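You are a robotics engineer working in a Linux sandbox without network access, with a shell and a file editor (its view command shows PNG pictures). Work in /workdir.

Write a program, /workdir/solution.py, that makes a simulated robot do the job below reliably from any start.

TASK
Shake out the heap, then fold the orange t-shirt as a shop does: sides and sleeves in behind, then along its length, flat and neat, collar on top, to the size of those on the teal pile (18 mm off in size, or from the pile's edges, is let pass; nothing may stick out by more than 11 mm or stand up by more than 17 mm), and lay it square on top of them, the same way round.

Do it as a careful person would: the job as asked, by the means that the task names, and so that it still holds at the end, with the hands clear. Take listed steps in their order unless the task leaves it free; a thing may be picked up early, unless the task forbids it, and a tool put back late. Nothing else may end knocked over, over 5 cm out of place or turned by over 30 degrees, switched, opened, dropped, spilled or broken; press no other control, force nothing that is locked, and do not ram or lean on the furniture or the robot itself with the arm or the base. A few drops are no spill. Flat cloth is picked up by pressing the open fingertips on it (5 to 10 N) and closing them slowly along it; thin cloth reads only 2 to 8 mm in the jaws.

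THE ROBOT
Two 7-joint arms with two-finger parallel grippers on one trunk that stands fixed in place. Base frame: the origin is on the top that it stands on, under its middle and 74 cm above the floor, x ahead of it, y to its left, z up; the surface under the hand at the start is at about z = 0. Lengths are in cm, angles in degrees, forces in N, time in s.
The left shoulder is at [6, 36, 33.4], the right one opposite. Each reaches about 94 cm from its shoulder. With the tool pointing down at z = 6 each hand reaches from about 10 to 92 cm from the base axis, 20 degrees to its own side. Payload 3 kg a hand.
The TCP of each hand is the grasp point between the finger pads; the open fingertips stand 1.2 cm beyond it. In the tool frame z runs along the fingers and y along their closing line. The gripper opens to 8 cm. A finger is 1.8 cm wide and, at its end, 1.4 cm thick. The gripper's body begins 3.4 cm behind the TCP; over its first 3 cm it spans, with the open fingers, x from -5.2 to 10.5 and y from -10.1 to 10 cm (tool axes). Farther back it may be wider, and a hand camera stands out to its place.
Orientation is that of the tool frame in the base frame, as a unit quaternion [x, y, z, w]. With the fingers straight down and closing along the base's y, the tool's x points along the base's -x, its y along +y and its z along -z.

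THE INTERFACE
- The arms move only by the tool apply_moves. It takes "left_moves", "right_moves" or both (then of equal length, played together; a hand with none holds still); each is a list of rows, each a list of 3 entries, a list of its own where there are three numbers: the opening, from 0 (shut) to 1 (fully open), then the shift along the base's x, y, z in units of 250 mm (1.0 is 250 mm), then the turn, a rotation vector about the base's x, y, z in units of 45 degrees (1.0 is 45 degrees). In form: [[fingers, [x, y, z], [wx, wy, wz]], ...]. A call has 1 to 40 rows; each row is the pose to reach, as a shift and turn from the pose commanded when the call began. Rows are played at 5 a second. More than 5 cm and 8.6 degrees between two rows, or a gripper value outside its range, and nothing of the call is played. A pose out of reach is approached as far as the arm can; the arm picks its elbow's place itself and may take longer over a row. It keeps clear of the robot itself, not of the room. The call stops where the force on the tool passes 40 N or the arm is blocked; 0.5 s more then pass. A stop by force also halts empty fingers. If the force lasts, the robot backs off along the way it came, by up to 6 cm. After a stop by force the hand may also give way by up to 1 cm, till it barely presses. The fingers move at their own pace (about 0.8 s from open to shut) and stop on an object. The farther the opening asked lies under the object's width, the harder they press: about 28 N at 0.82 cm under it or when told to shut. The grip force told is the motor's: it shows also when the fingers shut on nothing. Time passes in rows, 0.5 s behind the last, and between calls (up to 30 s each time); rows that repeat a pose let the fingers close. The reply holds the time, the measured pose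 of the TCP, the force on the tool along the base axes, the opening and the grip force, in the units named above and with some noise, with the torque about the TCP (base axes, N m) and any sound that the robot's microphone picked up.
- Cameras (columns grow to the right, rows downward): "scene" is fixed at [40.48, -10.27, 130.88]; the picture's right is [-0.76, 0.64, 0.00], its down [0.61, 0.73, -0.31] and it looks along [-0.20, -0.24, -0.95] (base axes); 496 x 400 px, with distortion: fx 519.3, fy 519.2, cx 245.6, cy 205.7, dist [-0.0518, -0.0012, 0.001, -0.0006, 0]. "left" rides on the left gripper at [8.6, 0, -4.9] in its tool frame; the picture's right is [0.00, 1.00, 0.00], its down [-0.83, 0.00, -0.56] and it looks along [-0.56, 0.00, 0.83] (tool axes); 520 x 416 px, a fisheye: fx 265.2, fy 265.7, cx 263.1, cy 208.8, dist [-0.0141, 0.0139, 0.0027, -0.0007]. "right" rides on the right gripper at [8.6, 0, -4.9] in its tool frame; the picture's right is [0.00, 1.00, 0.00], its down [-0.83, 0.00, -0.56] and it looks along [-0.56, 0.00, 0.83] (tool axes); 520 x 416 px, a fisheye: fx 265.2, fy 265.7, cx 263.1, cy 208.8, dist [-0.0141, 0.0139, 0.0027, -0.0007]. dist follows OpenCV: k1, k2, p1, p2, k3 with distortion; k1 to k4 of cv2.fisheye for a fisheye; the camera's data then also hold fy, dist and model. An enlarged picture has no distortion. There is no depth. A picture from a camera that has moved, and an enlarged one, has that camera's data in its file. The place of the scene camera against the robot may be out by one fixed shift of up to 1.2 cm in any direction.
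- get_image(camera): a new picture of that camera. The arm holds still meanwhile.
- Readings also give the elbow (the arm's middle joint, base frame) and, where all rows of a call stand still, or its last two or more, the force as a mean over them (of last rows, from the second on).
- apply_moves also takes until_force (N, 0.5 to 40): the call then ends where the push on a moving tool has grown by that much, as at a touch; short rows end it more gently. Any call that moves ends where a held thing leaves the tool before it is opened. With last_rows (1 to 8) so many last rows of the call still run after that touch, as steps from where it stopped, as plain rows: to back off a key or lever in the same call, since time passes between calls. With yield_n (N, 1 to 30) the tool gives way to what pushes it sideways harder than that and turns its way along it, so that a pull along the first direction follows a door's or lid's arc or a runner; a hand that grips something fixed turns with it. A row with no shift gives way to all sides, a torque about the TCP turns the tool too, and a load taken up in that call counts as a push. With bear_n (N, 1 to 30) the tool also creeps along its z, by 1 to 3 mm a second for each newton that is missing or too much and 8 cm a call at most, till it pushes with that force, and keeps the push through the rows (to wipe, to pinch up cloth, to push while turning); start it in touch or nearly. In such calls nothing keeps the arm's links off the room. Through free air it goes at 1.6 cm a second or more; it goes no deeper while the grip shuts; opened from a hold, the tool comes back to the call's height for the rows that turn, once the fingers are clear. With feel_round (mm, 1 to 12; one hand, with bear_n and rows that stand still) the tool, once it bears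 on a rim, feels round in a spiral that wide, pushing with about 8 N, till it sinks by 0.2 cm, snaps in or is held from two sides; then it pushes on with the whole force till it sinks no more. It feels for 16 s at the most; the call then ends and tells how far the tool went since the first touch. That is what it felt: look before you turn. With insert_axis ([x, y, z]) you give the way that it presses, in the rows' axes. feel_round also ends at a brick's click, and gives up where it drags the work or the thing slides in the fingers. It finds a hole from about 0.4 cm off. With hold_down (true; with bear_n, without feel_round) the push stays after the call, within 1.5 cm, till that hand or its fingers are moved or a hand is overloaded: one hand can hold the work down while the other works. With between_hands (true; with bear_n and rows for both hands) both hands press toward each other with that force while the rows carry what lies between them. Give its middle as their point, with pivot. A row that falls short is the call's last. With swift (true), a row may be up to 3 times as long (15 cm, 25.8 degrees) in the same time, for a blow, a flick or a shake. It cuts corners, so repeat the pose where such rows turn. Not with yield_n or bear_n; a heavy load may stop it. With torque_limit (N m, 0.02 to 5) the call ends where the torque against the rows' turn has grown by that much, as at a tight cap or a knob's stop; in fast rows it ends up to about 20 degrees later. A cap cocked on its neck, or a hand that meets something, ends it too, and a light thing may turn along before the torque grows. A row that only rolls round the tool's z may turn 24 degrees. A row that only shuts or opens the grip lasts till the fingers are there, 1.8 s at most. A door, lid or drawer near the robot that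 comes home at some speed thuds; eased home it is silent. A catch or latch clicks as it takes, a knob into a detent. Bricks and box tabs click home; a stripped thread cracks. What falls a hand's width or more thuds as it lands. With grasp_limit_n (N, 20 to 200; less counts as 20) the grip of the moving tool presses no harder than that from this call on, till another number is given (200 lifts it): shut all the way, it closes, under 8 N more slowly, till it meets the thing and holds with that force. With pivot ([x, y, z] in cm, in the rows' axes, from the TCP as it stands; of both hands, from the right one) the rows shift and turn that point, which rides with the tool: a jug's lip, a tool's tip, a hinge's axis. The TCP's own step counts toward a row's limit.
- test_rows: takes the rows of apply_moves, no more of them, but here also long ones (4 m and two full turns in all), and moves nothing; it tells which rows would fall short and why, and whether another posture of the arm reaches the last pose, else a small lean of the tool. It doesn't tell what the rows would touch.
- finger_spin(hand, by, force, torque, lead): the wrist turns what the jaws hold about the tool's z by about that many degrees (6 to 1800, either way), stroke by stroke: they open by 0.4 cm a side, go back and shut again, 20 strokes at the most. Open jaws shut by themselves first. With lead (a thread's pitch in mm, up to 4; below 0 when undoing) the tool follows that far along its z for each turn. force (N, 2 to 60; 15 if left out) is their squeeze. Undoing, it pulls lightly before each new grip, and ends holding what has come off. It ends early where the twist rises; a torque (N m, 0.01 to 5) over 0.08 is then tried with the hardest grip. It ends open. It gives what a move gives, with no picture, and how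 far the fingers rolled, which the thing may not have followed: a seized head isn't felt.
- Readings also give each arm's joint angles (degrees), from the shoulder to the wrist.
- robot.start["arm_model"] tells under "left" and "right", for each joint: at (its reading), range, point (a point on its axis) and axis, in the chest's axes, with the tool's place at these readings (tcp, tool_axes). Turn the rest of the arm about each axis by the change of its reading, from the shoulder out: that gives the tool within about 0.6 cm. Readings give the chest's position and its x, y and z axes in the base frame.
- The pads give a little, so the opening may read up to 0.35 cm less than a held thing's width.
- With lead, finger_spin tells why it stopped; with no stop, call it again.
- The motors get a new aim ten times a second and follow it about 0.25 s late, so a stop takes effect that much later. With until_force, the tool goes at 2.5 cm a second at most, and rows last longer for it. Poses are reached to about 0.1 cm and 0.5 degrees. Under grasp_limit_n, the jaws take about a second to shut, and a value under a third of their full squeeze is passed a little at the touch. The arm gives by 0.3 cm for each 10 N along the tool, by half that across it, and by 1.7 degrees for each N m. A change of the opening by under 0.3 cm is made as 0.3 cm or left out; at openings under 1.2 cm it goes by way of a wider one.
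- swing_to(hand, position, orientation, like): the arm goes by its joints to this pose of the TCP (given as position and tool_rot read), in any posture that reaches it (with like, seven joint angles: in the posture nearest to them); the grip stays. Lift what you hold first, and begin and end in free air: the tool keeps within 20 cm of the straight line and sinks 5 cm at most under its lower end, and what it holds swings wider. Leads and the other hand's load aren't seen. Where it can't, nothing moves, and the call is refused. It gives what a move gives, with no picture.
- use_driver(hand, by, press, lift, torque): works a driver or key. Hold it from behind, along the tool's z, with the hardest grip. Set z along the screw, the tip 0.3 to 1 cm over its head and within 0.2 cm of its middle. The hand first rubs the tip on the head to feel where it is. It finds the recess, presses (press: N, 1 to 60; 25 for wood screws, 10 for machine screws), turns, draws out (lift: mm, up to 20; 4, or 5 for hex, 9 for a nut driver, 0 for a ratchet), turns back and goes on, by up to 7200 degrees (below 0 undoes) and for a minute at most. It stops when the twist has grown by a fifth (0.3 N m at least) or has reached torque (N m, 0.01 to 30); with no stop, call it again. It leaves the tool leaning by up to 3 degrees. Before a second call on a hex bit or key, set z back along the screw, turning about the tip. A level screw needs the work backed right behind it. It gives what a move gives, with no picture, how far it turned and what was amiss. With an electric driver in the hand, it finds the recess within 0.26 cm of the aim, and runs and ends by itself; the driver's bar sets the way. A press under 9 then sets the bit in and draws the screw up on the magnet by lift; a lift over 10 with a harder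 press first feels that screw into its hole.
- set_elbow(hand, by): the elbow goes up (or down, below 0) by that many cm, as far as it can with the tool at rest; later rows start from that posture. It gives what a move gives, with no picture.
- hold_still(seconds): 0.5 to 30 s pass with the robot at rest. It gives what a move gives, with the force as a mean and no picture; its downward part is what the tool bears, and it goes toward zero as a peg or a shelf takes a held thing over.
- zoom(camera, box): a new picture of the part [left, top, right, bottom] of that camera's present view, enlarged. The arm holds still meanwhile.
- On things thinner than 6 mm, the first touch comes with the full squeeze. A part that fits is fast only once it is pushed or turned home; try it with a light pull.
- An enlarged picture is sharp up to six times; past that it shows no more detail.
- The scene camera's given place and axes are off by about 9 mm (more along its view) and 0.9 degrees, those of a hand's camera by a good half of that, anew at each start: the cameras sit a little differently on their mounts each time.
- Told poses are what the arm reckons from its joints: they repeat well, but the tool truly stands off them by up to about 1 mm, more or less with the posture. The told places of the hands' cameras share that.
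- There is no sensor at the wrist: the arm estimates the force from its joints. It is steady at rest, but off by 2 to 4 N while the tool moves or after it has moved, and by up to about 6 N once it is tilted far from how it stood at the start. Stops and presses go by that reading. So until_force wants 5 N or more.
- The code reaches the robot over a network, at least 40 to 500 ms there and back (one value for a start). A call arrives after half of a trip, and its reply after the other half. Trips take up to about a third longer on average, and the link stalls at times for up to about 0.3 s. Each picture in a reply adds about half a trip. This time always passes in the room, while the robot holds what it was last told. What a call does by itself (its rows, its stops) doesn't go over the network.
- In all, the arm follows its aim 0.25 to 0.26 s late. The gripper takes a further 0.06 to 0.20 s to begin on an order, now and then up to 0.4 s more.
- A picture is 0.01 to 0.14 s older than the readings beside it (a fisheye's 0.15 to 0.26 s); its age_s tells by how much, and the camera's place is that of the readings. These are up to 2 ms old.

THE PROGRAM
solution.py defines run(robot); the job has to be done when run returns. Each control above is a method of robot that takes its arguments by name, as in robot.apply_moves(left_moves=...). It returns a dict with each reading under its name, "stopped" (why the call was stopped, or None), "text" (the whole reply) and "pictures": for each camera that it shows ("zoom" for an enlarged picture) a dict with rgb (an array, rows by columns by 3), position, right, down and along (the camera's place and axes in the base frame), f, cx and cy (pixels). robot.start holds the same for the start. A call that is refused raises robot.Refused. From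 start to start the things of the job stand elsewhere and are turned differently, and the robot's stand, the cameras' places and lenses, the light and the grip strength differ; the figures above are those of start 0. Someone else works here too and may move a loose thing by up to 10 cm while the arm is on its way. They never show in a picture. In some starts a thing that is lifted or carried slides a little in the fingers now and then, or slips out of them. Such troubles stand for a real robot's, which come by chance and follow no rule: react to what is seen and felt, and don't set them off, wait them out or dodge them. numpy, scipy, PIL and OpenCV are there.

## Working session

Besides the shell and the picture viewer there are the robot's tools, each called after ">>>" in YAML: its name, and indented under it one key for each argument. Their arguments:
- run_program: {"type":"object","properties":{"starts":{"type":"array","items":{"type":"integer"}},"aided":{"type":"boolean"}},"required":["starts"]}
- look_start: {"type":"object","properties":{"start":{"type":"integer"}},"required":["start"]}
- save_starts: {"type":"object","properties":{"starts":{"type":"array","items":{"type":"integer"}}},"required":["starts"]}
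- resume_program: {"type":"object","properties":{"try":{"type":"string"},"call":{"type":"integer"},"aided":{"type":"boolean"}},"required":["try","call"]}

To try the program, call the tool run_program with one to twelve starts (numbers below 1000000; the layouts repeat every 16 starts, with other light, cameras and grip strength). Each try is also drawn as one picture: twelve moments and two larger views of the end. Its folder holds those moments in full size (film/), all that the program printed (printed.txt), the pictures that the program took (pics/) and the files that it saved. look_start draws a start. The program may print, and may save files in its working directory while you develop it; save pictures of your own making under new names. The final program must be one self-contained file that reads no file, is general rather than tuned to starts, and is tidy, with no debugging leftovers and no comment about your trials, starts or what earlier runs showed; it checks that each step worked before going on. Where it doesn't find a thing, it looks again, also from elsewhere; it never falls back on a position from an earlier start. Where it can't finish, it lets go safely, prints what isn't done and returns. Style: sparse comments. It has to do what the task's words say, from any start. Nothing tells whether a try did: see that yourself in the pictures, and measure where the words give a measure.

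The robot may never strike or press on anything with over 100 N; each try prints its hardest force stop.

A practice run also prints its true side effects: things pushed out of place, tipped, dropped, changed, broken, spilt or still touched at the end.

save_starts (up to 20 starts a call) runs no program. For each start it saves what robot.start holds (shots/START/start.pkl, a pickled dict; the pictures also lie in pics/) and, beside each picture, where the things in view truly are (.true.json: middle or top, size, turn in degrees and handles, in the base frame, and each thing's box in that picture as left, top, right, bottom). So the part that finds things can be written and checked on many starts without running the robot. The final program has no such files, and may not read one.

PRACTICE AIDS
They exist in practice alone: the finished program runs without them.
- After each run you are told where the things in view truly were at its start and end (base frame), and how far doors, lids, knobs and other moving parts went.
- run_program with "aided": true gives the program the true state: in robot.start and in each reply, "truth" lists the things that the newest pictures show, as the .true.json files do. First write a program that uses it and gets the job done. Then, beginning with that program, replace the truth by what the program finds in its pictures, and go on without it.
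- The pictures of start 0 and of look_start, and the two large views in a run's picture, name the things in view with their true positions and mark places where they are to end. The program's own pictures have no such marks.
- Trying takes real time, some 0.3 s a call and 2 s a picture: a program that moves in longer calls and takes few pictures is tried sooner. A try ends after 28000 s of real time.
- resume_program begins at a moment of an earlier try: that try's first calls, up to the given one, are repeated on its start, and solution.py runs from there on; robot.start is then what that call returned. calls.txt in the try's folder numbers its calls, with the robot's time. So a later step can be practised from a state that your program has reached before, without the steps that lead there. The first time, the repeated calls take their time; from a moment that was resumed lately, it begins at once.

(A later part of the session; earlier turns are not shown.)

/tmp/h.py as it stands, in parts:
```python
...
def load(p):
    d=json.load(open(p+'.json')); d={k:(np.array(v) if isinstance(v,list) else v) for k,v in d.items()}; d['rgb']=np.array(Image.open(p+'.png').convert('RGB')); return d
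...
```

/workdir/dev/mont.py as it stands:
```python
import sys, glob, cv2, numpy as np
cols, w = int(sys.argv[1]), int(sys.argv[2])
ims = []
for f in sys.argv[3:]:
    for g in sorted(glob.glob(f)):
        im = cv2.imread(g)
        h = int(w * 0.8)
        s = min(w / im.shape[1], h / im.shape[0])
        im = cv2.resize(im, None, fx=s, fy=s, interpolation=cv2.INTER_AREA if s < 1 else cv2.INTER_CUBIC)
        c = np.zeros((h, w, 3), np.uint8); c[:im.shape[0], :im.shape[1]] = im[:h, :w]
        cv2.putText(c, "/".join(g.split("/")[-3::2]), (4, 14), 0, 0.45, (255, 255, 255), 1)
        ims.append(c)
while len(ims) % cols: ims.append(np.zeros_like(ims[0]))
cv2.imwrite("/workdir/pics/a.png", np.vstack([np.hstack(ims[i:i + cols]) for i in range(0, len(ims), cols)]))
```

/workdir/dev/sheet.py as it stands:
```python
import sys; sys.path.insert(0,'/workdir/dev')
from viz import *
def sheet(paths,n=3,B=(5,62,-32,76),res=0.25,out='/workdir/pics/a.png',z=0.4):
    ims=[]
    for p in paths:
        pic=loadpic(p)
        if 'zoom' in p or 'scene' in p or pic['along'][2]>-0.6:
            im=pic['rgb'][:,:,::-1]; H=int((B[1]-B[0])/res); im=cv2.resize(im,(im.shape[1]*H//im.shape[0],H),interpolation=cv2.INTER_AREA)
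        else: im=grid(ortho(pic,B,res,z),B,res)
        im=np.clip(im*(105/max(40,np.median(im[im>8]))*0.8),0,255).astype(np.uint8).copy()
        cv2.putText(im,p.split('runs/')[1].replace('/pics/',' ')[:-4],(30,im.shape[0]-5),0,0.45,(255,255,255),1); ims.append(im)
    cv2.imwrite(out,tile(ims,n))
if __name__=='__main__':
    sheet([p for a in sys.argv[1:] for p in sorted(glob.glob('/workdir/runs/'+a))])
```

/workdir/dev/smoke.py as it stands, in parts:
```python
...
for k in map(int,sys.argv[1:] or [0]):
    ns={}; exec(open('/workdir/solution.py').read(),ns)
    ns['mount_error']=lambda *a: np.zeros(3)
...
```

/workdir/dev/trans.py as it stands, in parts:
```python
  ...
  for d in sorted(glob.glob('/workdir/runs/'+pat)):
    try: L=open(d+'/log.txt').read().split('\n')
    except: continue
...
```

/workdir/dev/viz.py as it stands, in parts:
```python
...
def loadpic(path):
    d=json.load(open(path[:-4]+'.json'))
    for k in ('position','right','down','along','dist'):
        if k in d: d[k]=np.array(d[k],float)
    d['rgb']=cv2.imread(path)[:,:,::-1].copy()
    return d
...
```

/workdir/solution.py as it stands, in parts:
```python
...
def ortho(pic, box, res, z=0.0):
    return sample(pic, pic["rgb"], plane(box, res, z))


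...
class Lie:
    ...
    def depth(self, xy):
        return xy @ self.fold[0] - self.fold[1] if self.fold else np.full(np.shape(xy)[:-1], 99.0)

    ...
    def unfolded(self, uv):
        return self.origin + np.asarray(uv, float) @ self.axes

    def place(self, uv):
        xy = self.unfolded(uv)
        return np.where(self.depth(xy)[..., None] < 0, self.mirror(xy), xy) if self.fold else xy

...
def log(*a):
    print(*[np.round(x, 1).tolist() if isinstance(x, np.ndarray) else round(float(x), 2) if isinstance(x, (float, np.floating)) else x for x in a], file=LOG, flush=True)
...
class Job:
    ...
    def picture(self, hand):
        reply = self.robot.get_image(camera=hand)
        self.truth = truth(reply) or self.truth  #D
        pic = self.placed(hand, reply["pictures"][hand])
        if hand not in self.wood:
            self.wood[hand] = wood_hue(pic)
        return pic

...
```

```bash
cd /workdir; cat dev/sheet.py dev/viz.py; cat > dev/lies.py <<'E'
import sys,os,glob,json; sys.path.insert(0,'/workdir/dev'); os.makedirs('/tmp/w',exist_ok=True); os.chdir('/tmp/w')
import numpy as np, cv2
from sheet import *
ns={}; exec(open('/workdir/solution.py').read(),ns)
Lie,CUT=ns['Lie'],ns['CUT']
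B=(6,60,0,72); res=0.17; ims=[]; items=[]
for run in sys.argv[2:]:
    d='/workdir/runs/'+run
    calls={int(l.split()[0]):(float(l.split()[1]),l.split()[3]) for l in open(d+'/calls.txt') if l[0].isdigit()}
    L=open(d+'/log.txt').read().split('\n')
    for i,l in enumerate(L):
        if l.startswith('lie '):
            q=eval(l[4:l.index(']')+1]); mv=[m for m in L[i:] if m.startswith('MOVE')]
            if not mv: continue
            t=float(mv[0].split()[2])
            if 120<q[2]<140 and q[0]>21.6 and t<100: continue
            if items and items[-1][0]==run and abs(items[-1][1][0]-q[0])<1.5 and run.endswith(('55','43')): continue
            k=max(k for k,(tt,n) in calls.items() if tt<=t+12 and n=='get_image' and os.path.exists(d+'/pics/%03d_left.png'%k) and abs(json.load(open(d+'/pics/%03d_left.json'%k))['position'][1]-33)<3 and json.load(open(d+'/pics/%03d_left.json'%k))['position'][2]>45)
            items.append((run,q,k))
            pic=loadpic(d+'/pics/%03d_left.png'%k)
            im=ortho(pic,B,res,0.5); im=np.clip(im*(105/max(40,np.median(im[im>8]))*0.9),0,255).astype(np.uint8).copy()
            lie=Lie(q); pts=np.vstack([np.linspace(a,b,30) for a,b in zip(CUT,np.roll(CUT,-1,0))])
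            for p,dd in zip(lie.place(pts),lie.depth(lie.unfolded(pts))):
                cv2.circle(im,(int((p[1]-B[2])/res),int((p[0]-B[0])/res)),1,(0,255,0) if dd>0 else (0,255,255),-1)
            im=np.ascontiguousarray(im[::-1,::-1,::-1])
            cv2.putText(im,'%s:%d %s m%s'%(run[-2:],k,mv[0].split()[1],l.split()[-1]),(5,15),0,0.5,(255,255,255),1); ims.append(im)
import pickle; pickle.dump(items,open('/tmp/w/items.pkl','wb'))
n=int(sys.argv[1]); ims+=[np.zeros_like(ims[0])]*(-len(ims)%n)
cv2.imwrite('/workdir/pics/a.png',np.vstack([np.hstack(ims[i:i+n]) for i in range(0,len(ims),n)]))
E
python dev/lies.py 6 051_start55 051_start56 051_start58 051_start60 051_start61 051_start64 051_start73
```

```text
import sys; sys.path.insert(0,'/workdir/dev')
from viz import *
def sheet(paths,n=3,B=(5,62,-32,76),res=0.25,out='/workdir/pics/a.png',z=0.4):
    ims=[]
    for p in paths:
        pic=loadpic(p)
        if 'zoom' in p or 'scene' in p or pic['along'][2]>-0.6:
            im=pic['rgb'][:,:,::-1]; H=int((B[1]-B[0])/res); im=cv2.resize(im,(im.shape[1]*H//im.shape[0],H),interpolation=cv2.INTER_AREA)
        else: im=grid(ortho(pic,B,res,z),B,res)
        im=np.clip(im*(105/max(40,np.median(im[im>8]))*0.8),0,255).astype(np.uint8).copy()
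        cv2.putText(im,p.split('runs/')[1].replace('/pics/',' ')[:-4],(30,im.shape[0]-5),0,0.45,(255,255,255),1); ims.append(im)
    cv2.imwrite(out,tile(ims,n))
if __name__=='__main__':
    sheet([p for a in sys.argv[1:] for p in sorted(glob.glob('/workdir/runs/'+a))])
import sys; sys.path.insert(0,'/workdir/dev')
import numpy as np, cv2, json, pickle, glob, os
from base import project, ortho
def loadpic(path):
    d=json.load(open(path[:-4]+'.json'))
    for k in ('position','right','down','along','dist'):
        if k in d: d[k]=np.array(d[k],float)
    d['rgb']=cv2.imread(path)[:,:,::-1].copy()
    return d
def grid(im,box,res,step=10):
    im=np.ascontiguousarray(im[:,:,::-1])
    for x in range(int(np.ceil(box[0]/step))*step,int(box[1]),step):
        r=int(round((x-box[0])/res)); im[r,::4]=(255,255,255); cv2.putText(im,str(x),(2,r-2),0,0.4,(0,255,255),1)
    for y in range(int(np.ceil(box[2]/step))*step,int(box[3]),step):
        c=int(round((y-box[2])/res)); im[::4,c]=(255,255,255); cv2.putText(im,str(y),(c+2,12),0,0.4,(0,255,255),1)
    return im
def tile(ims,n,w=None):
    if w: ims=[cv2.resize(i,(w,int(i.shape[0]*w/i.shape[1])),interpolation=cv2.INTER_AREA) for i in ims]
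    H=max(i.shape[0] for i in ims); W=max(i.shape[1] for i in ims)
    out=np.zeros((H*((len(ims)+n-1)//n),W*min(n,len(ims)),3),np.uint8)
    for k,i in enumerate(ims):
        if i.ndim==2: i=np.dstack([i]*3)
        out[k//n*H:k//n*H+i.shape[0],k%n*W:k%n*W+i.shape[1]]=i
    return out
def load_code(*names):
    ns={}
    for n in names: exec(open(f'/workdir/dev/{n}.py').read(),ns)
    import types; return types.SimpleNamespace(**ns)
def draw_lie(S,im,lie,box,res,col=(0,255,0)):
    C=S.CUT; pts=np.vstack([np.linspace(a,b,20) for a,b in zip(C,np.roll(C,-1,0))])
    xy=lie.place(pts); px=np.c_[(xy[:,1]-box[2])/res,(xy[:,0]-box[0])/res]
    cv2.polylines(im,[np.round(px).astype(np.int32)],True,col,1)
    return im
```

View /workdir/pics/a.png

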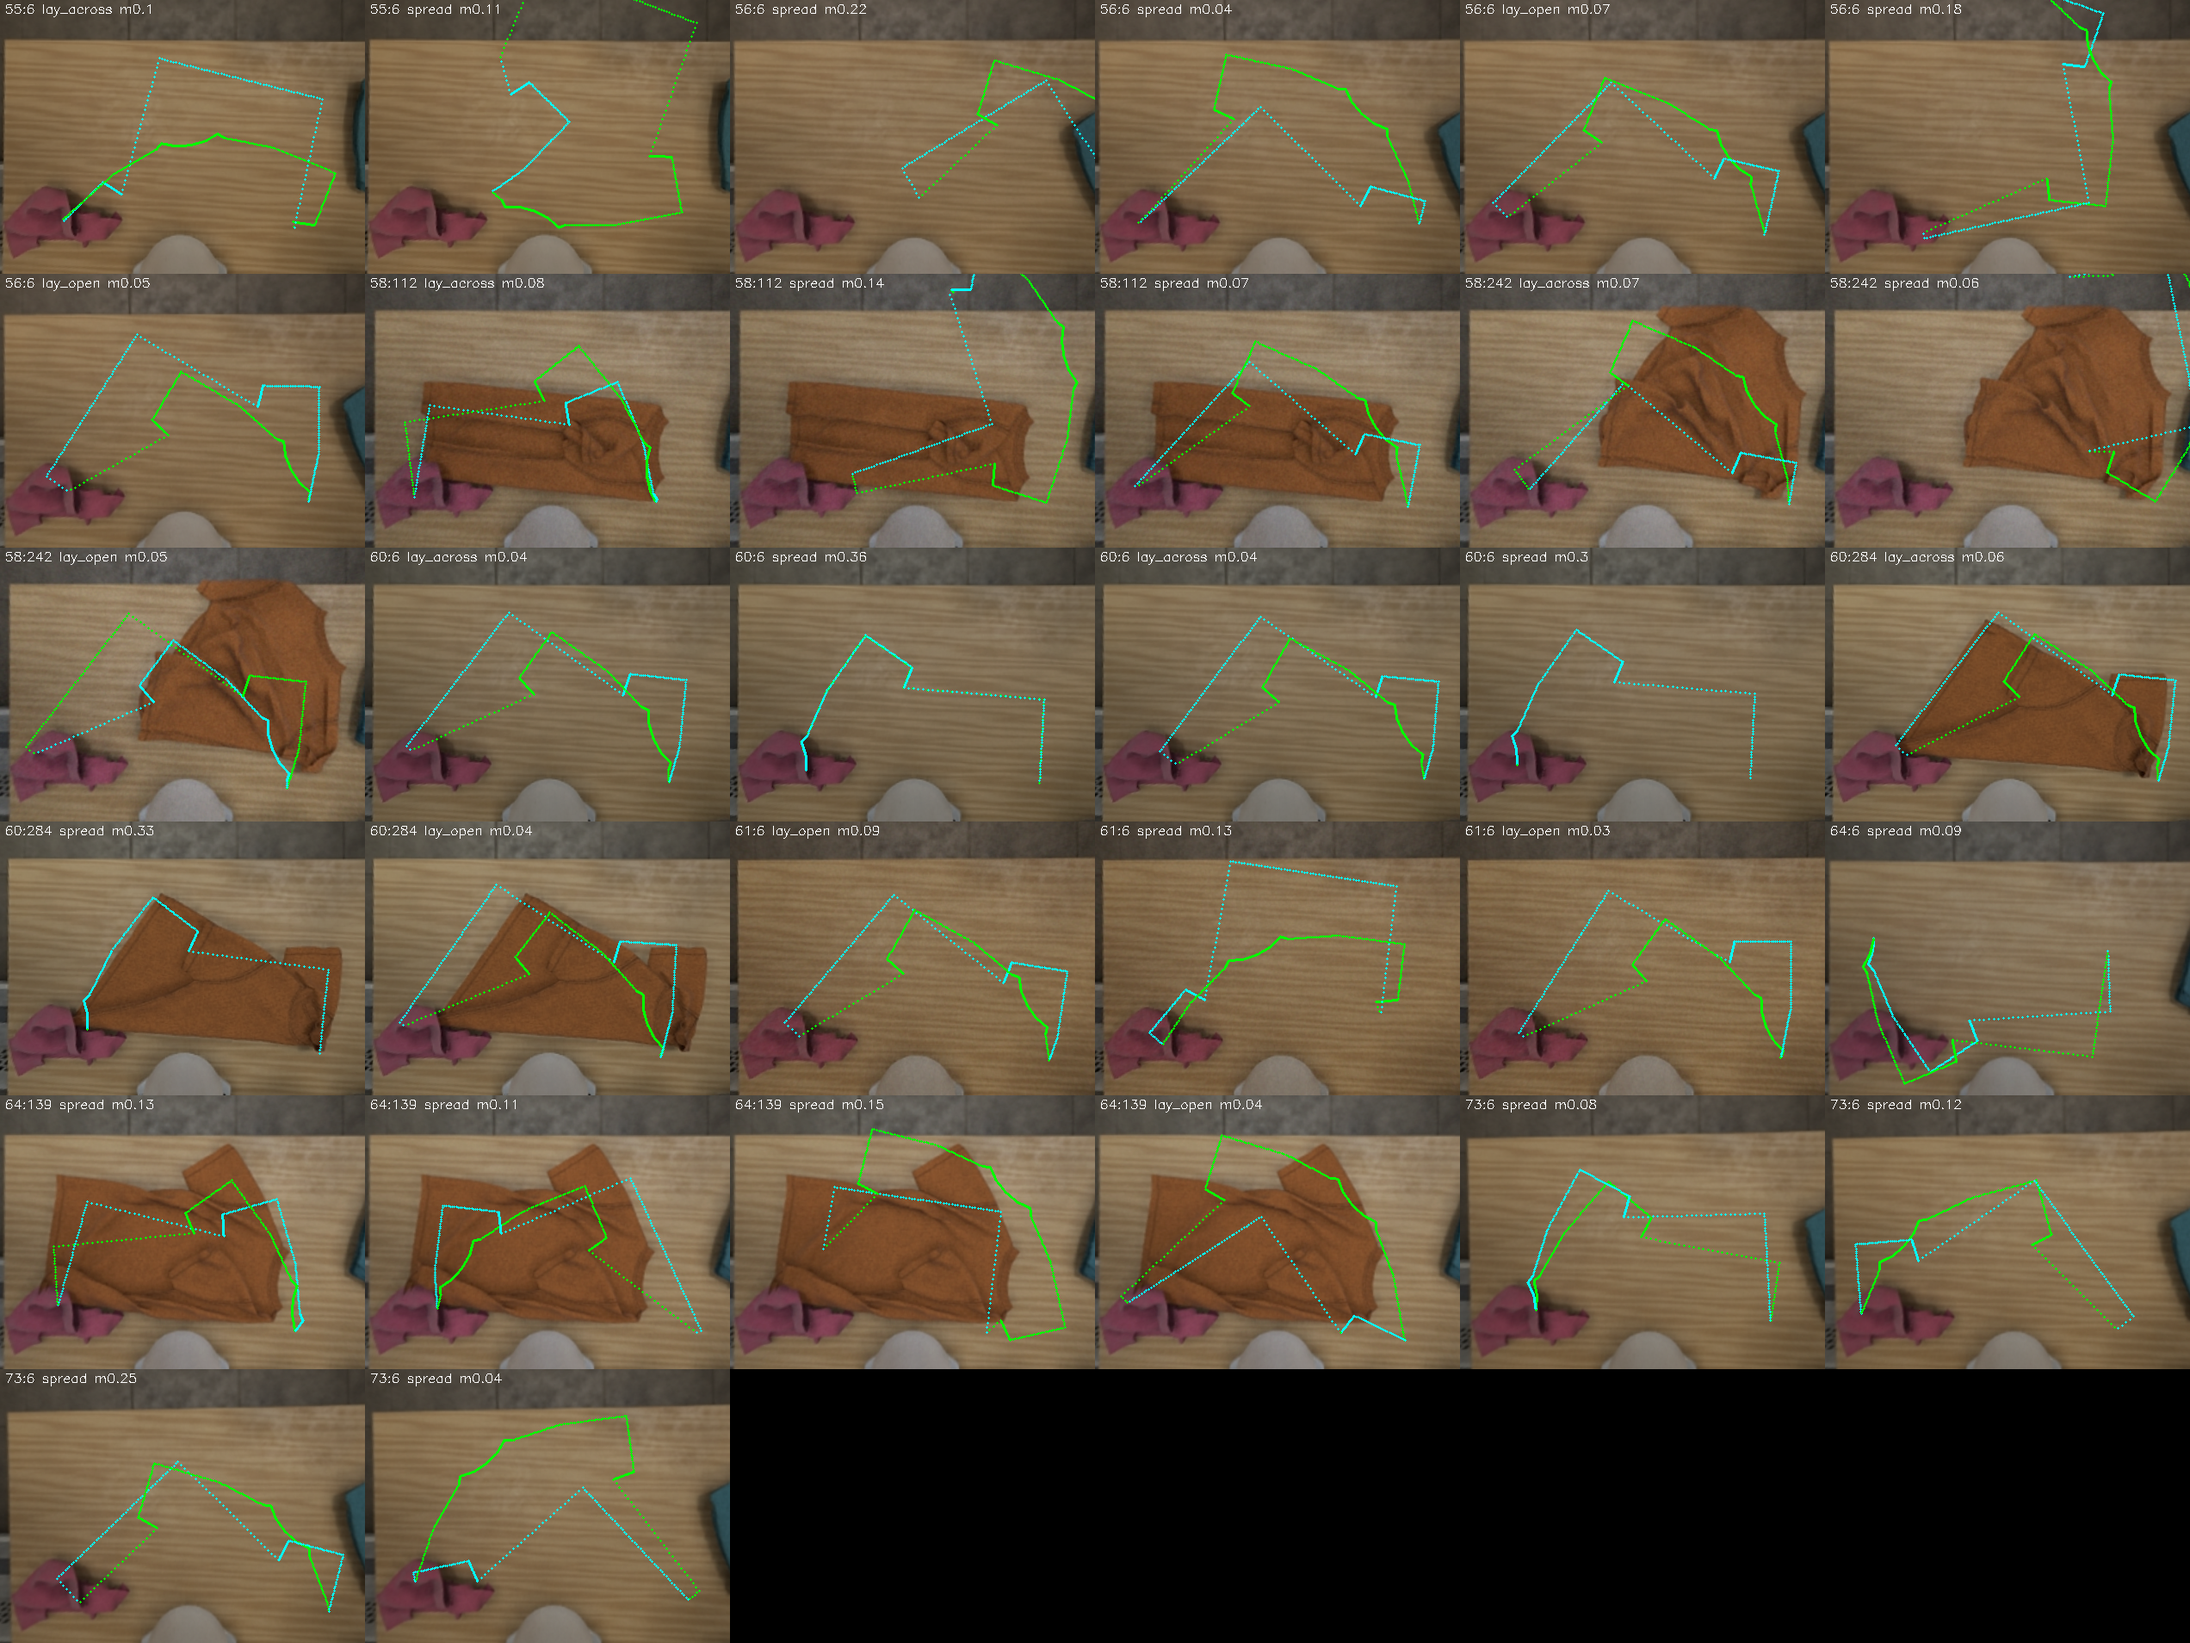

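```bash
cd /workdir; python - <<'E'
s=open('dev/lies.py').read()
a=s.index("            k=max(k for"); b=s.index("            items.append")
s=s[:a]+"""            shots=[tt for tt,n in calls.values() if n in('get_image','zoom')]; files=sorted(f for f in glob.glob(d+'/pics/*.png') if not os.path.basename(f).startswith('000'))
            pos=lambda f: json.load(open(f[:-4]+'.json'))['position']
            k=max(int(os.path.basename(f)[:3]) for tt,f in zip(shots,files) if tt<=t+12 and f.endswith('left.png') and abs(pos(f)[1]-33)<3 and pos(f)[2]>45)
"""+s[b:]
open('dev/lies.py','w').write(s)
E
python dev/lies.py 6 051_start55 051_start56 051_start58 051_start60 051_start61 051_start64 051_start73
```

```text
(no output)
```

View /workdir/pics/a.png

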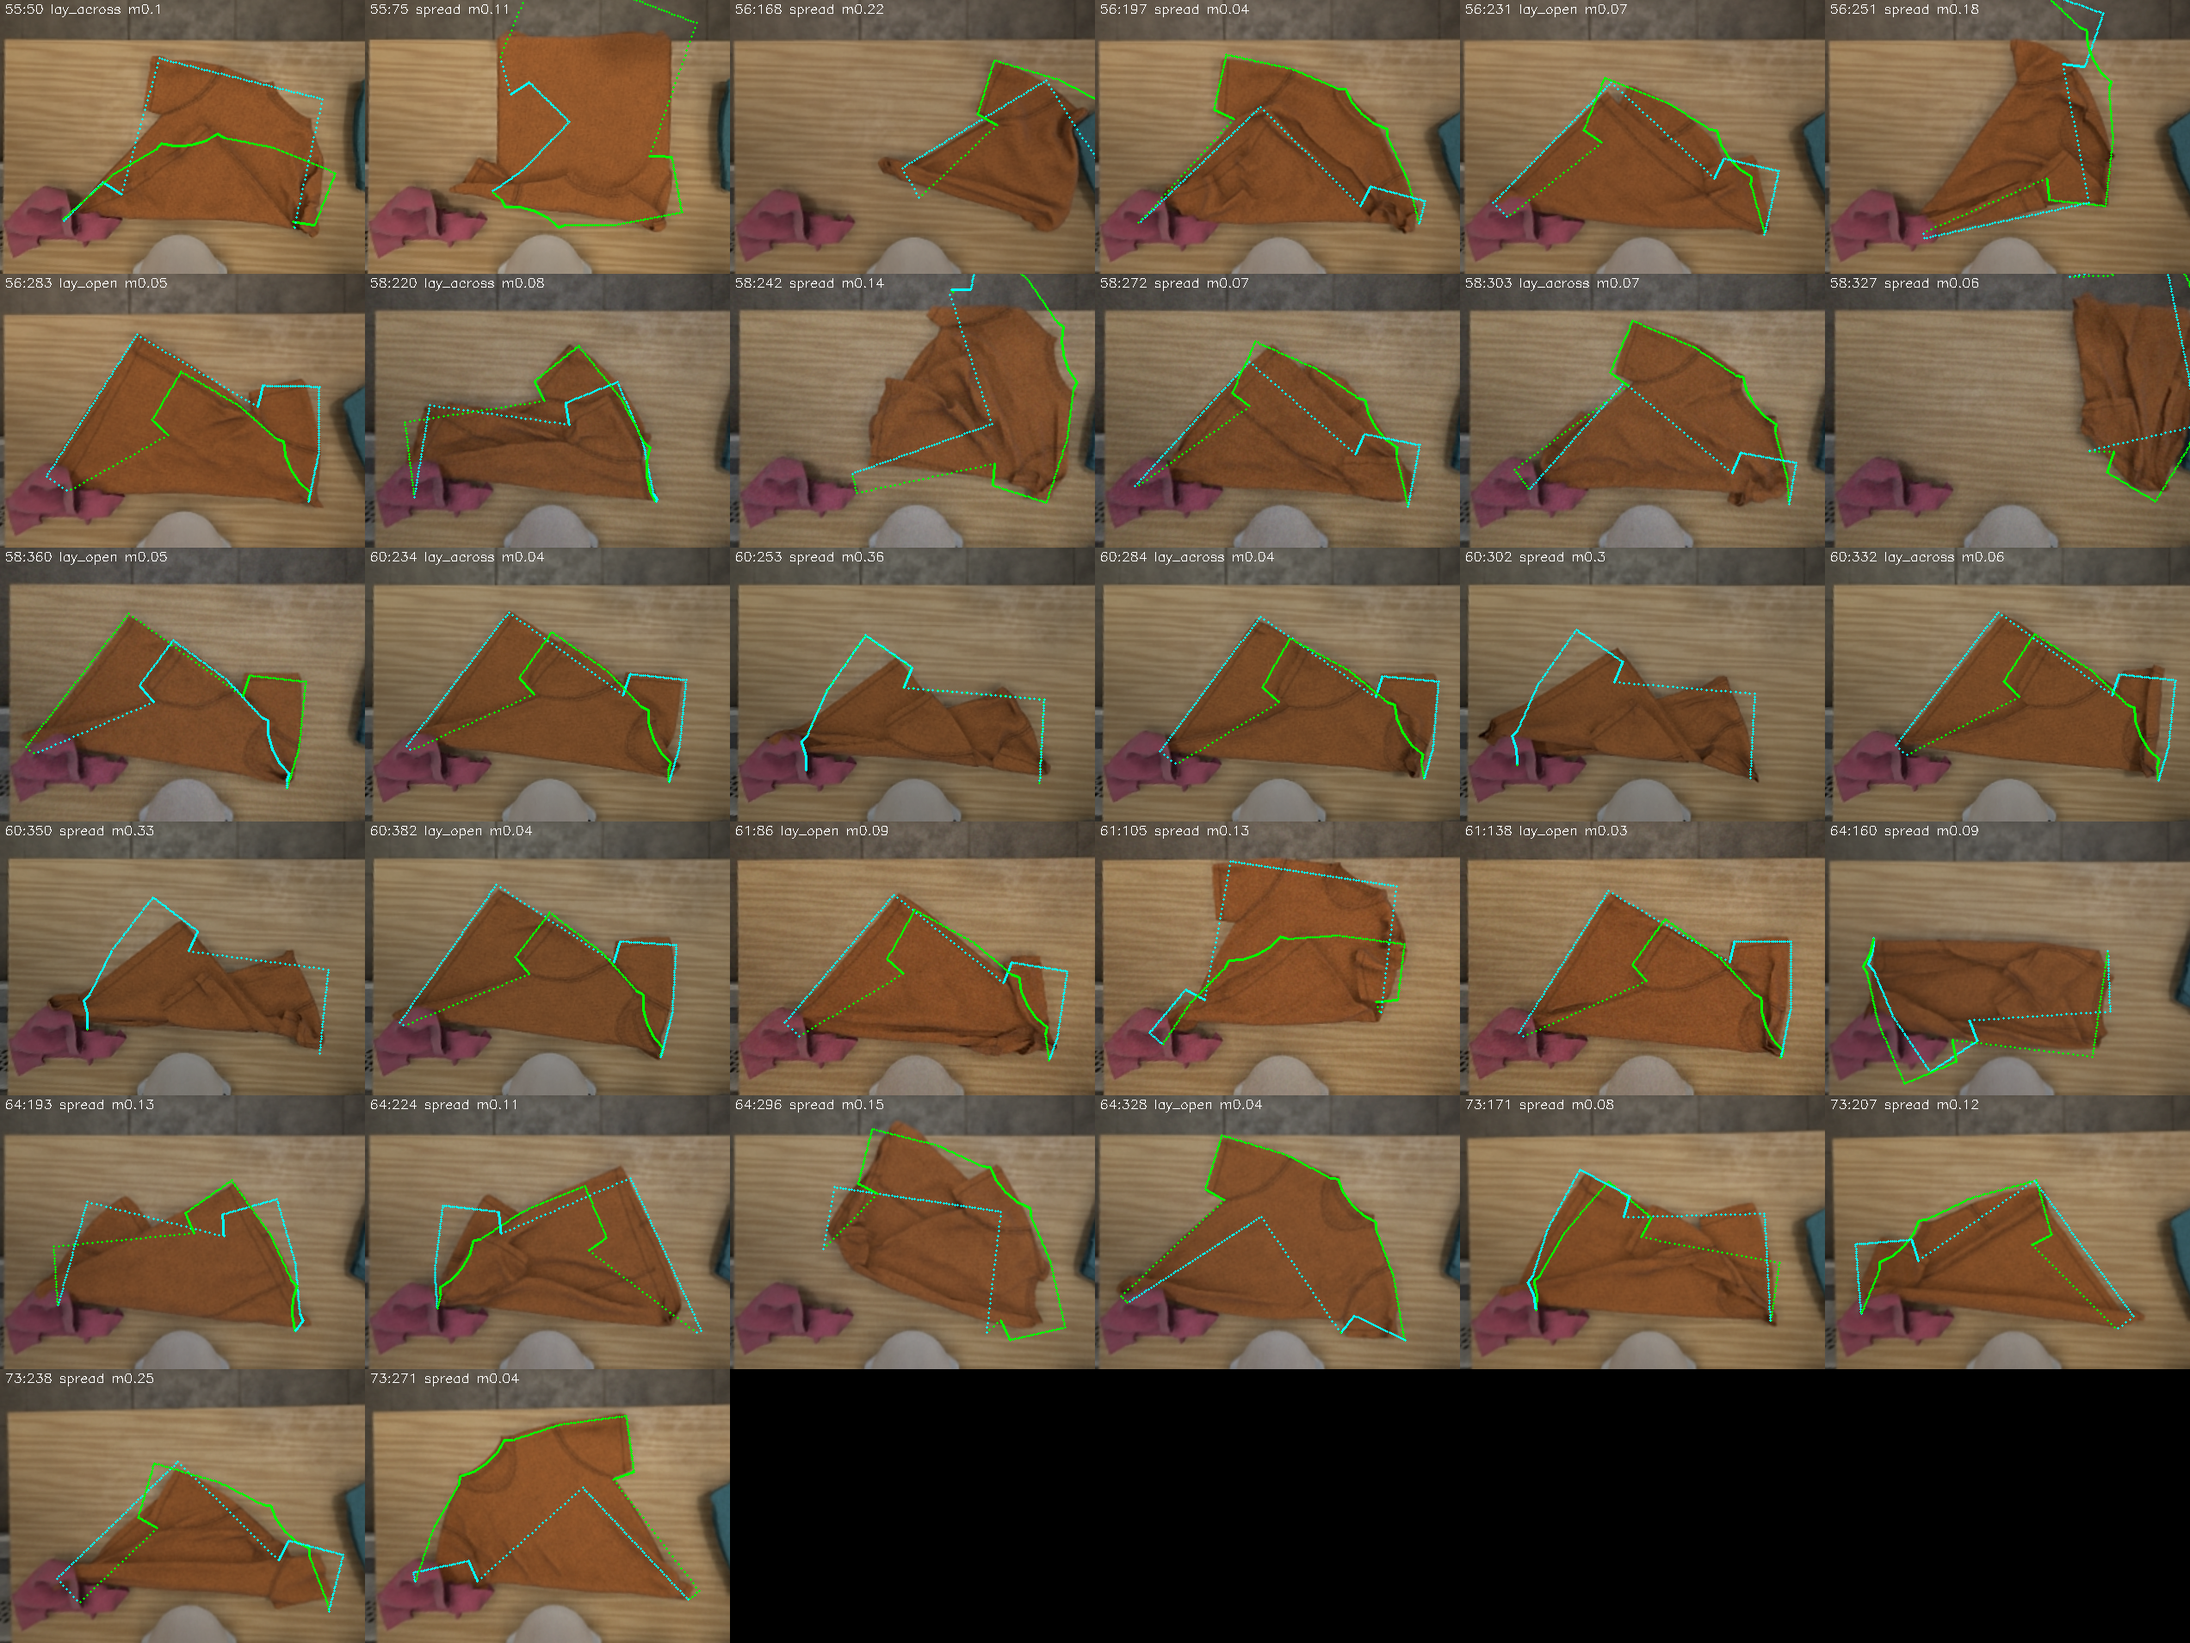

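```bash
cd /workdir; python dev/mont.py 3 700 runs/051_start60/pics/302_left.png runs/051_start60/pics/000_scene.png runs/051_start60/pics/006_left.png; ls runs/051_start60 runs/051_start60/film; cat runs/051_start60/printed.txt | head; ls shots | head -3; cat shots/0/pics/000_scene.true.json 2>/dev/null | head -c 2500
```

```text
runs/051_start60:
calls.txt
film
film.png
log.txt
pics
printed.txt
solution.py

runs/051_start60/film:
00_0s.png
01_42s.png
02_87s.png
03_141s.png
04_199s.png
05_277s.png
06_345s.png
07_480s.png
08_666s.png
09_821s.png
10_963s.png
11_1108s.png
Starting over: a place was out of reach
Not done: a place was out of reach
0
1
10
{"time_s": 0.0, "things": [{"name": "orange t-shirt", "centre": [26.2, -45.4, 3.6], "corners": [[36.2, -39.1, 1.0], [28.7, -34.8, 1.2], [14.8, -46.4, 0.5], [23.2, -55.2, 0.2]], "top_z": 13.2, "own_corners": [[26.6, -38.1, 0.3], [28.3, -46.6, 2.0], [16.1, -47.0, 0.1], [33.9, -40.0, 0.1]], "lies_open": 0.17, "neck": [21.4, -54.7, 0.3], "box": [164, 192, 236, 272]}, {"name": "folded teal t-shirt", "centre": [32.2, -9.6, 3.1], "size": [21.5, 24.4, 2.1], "yaw": 72.0, "tilt": 0, "foot_top_z": [2.1, 4.1], "box": [217, 300, 329, 411]}, {"name": "folded teal t-shirt", "centre": [31.2, -9.7, 1.0], "size": [21.5, 24.4, 2.1], "yaw": 69.0, "tilt": 0, "foot_top_z": [-0.2, 2.2], "box": [220, 299, 324, 353]}]}
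```

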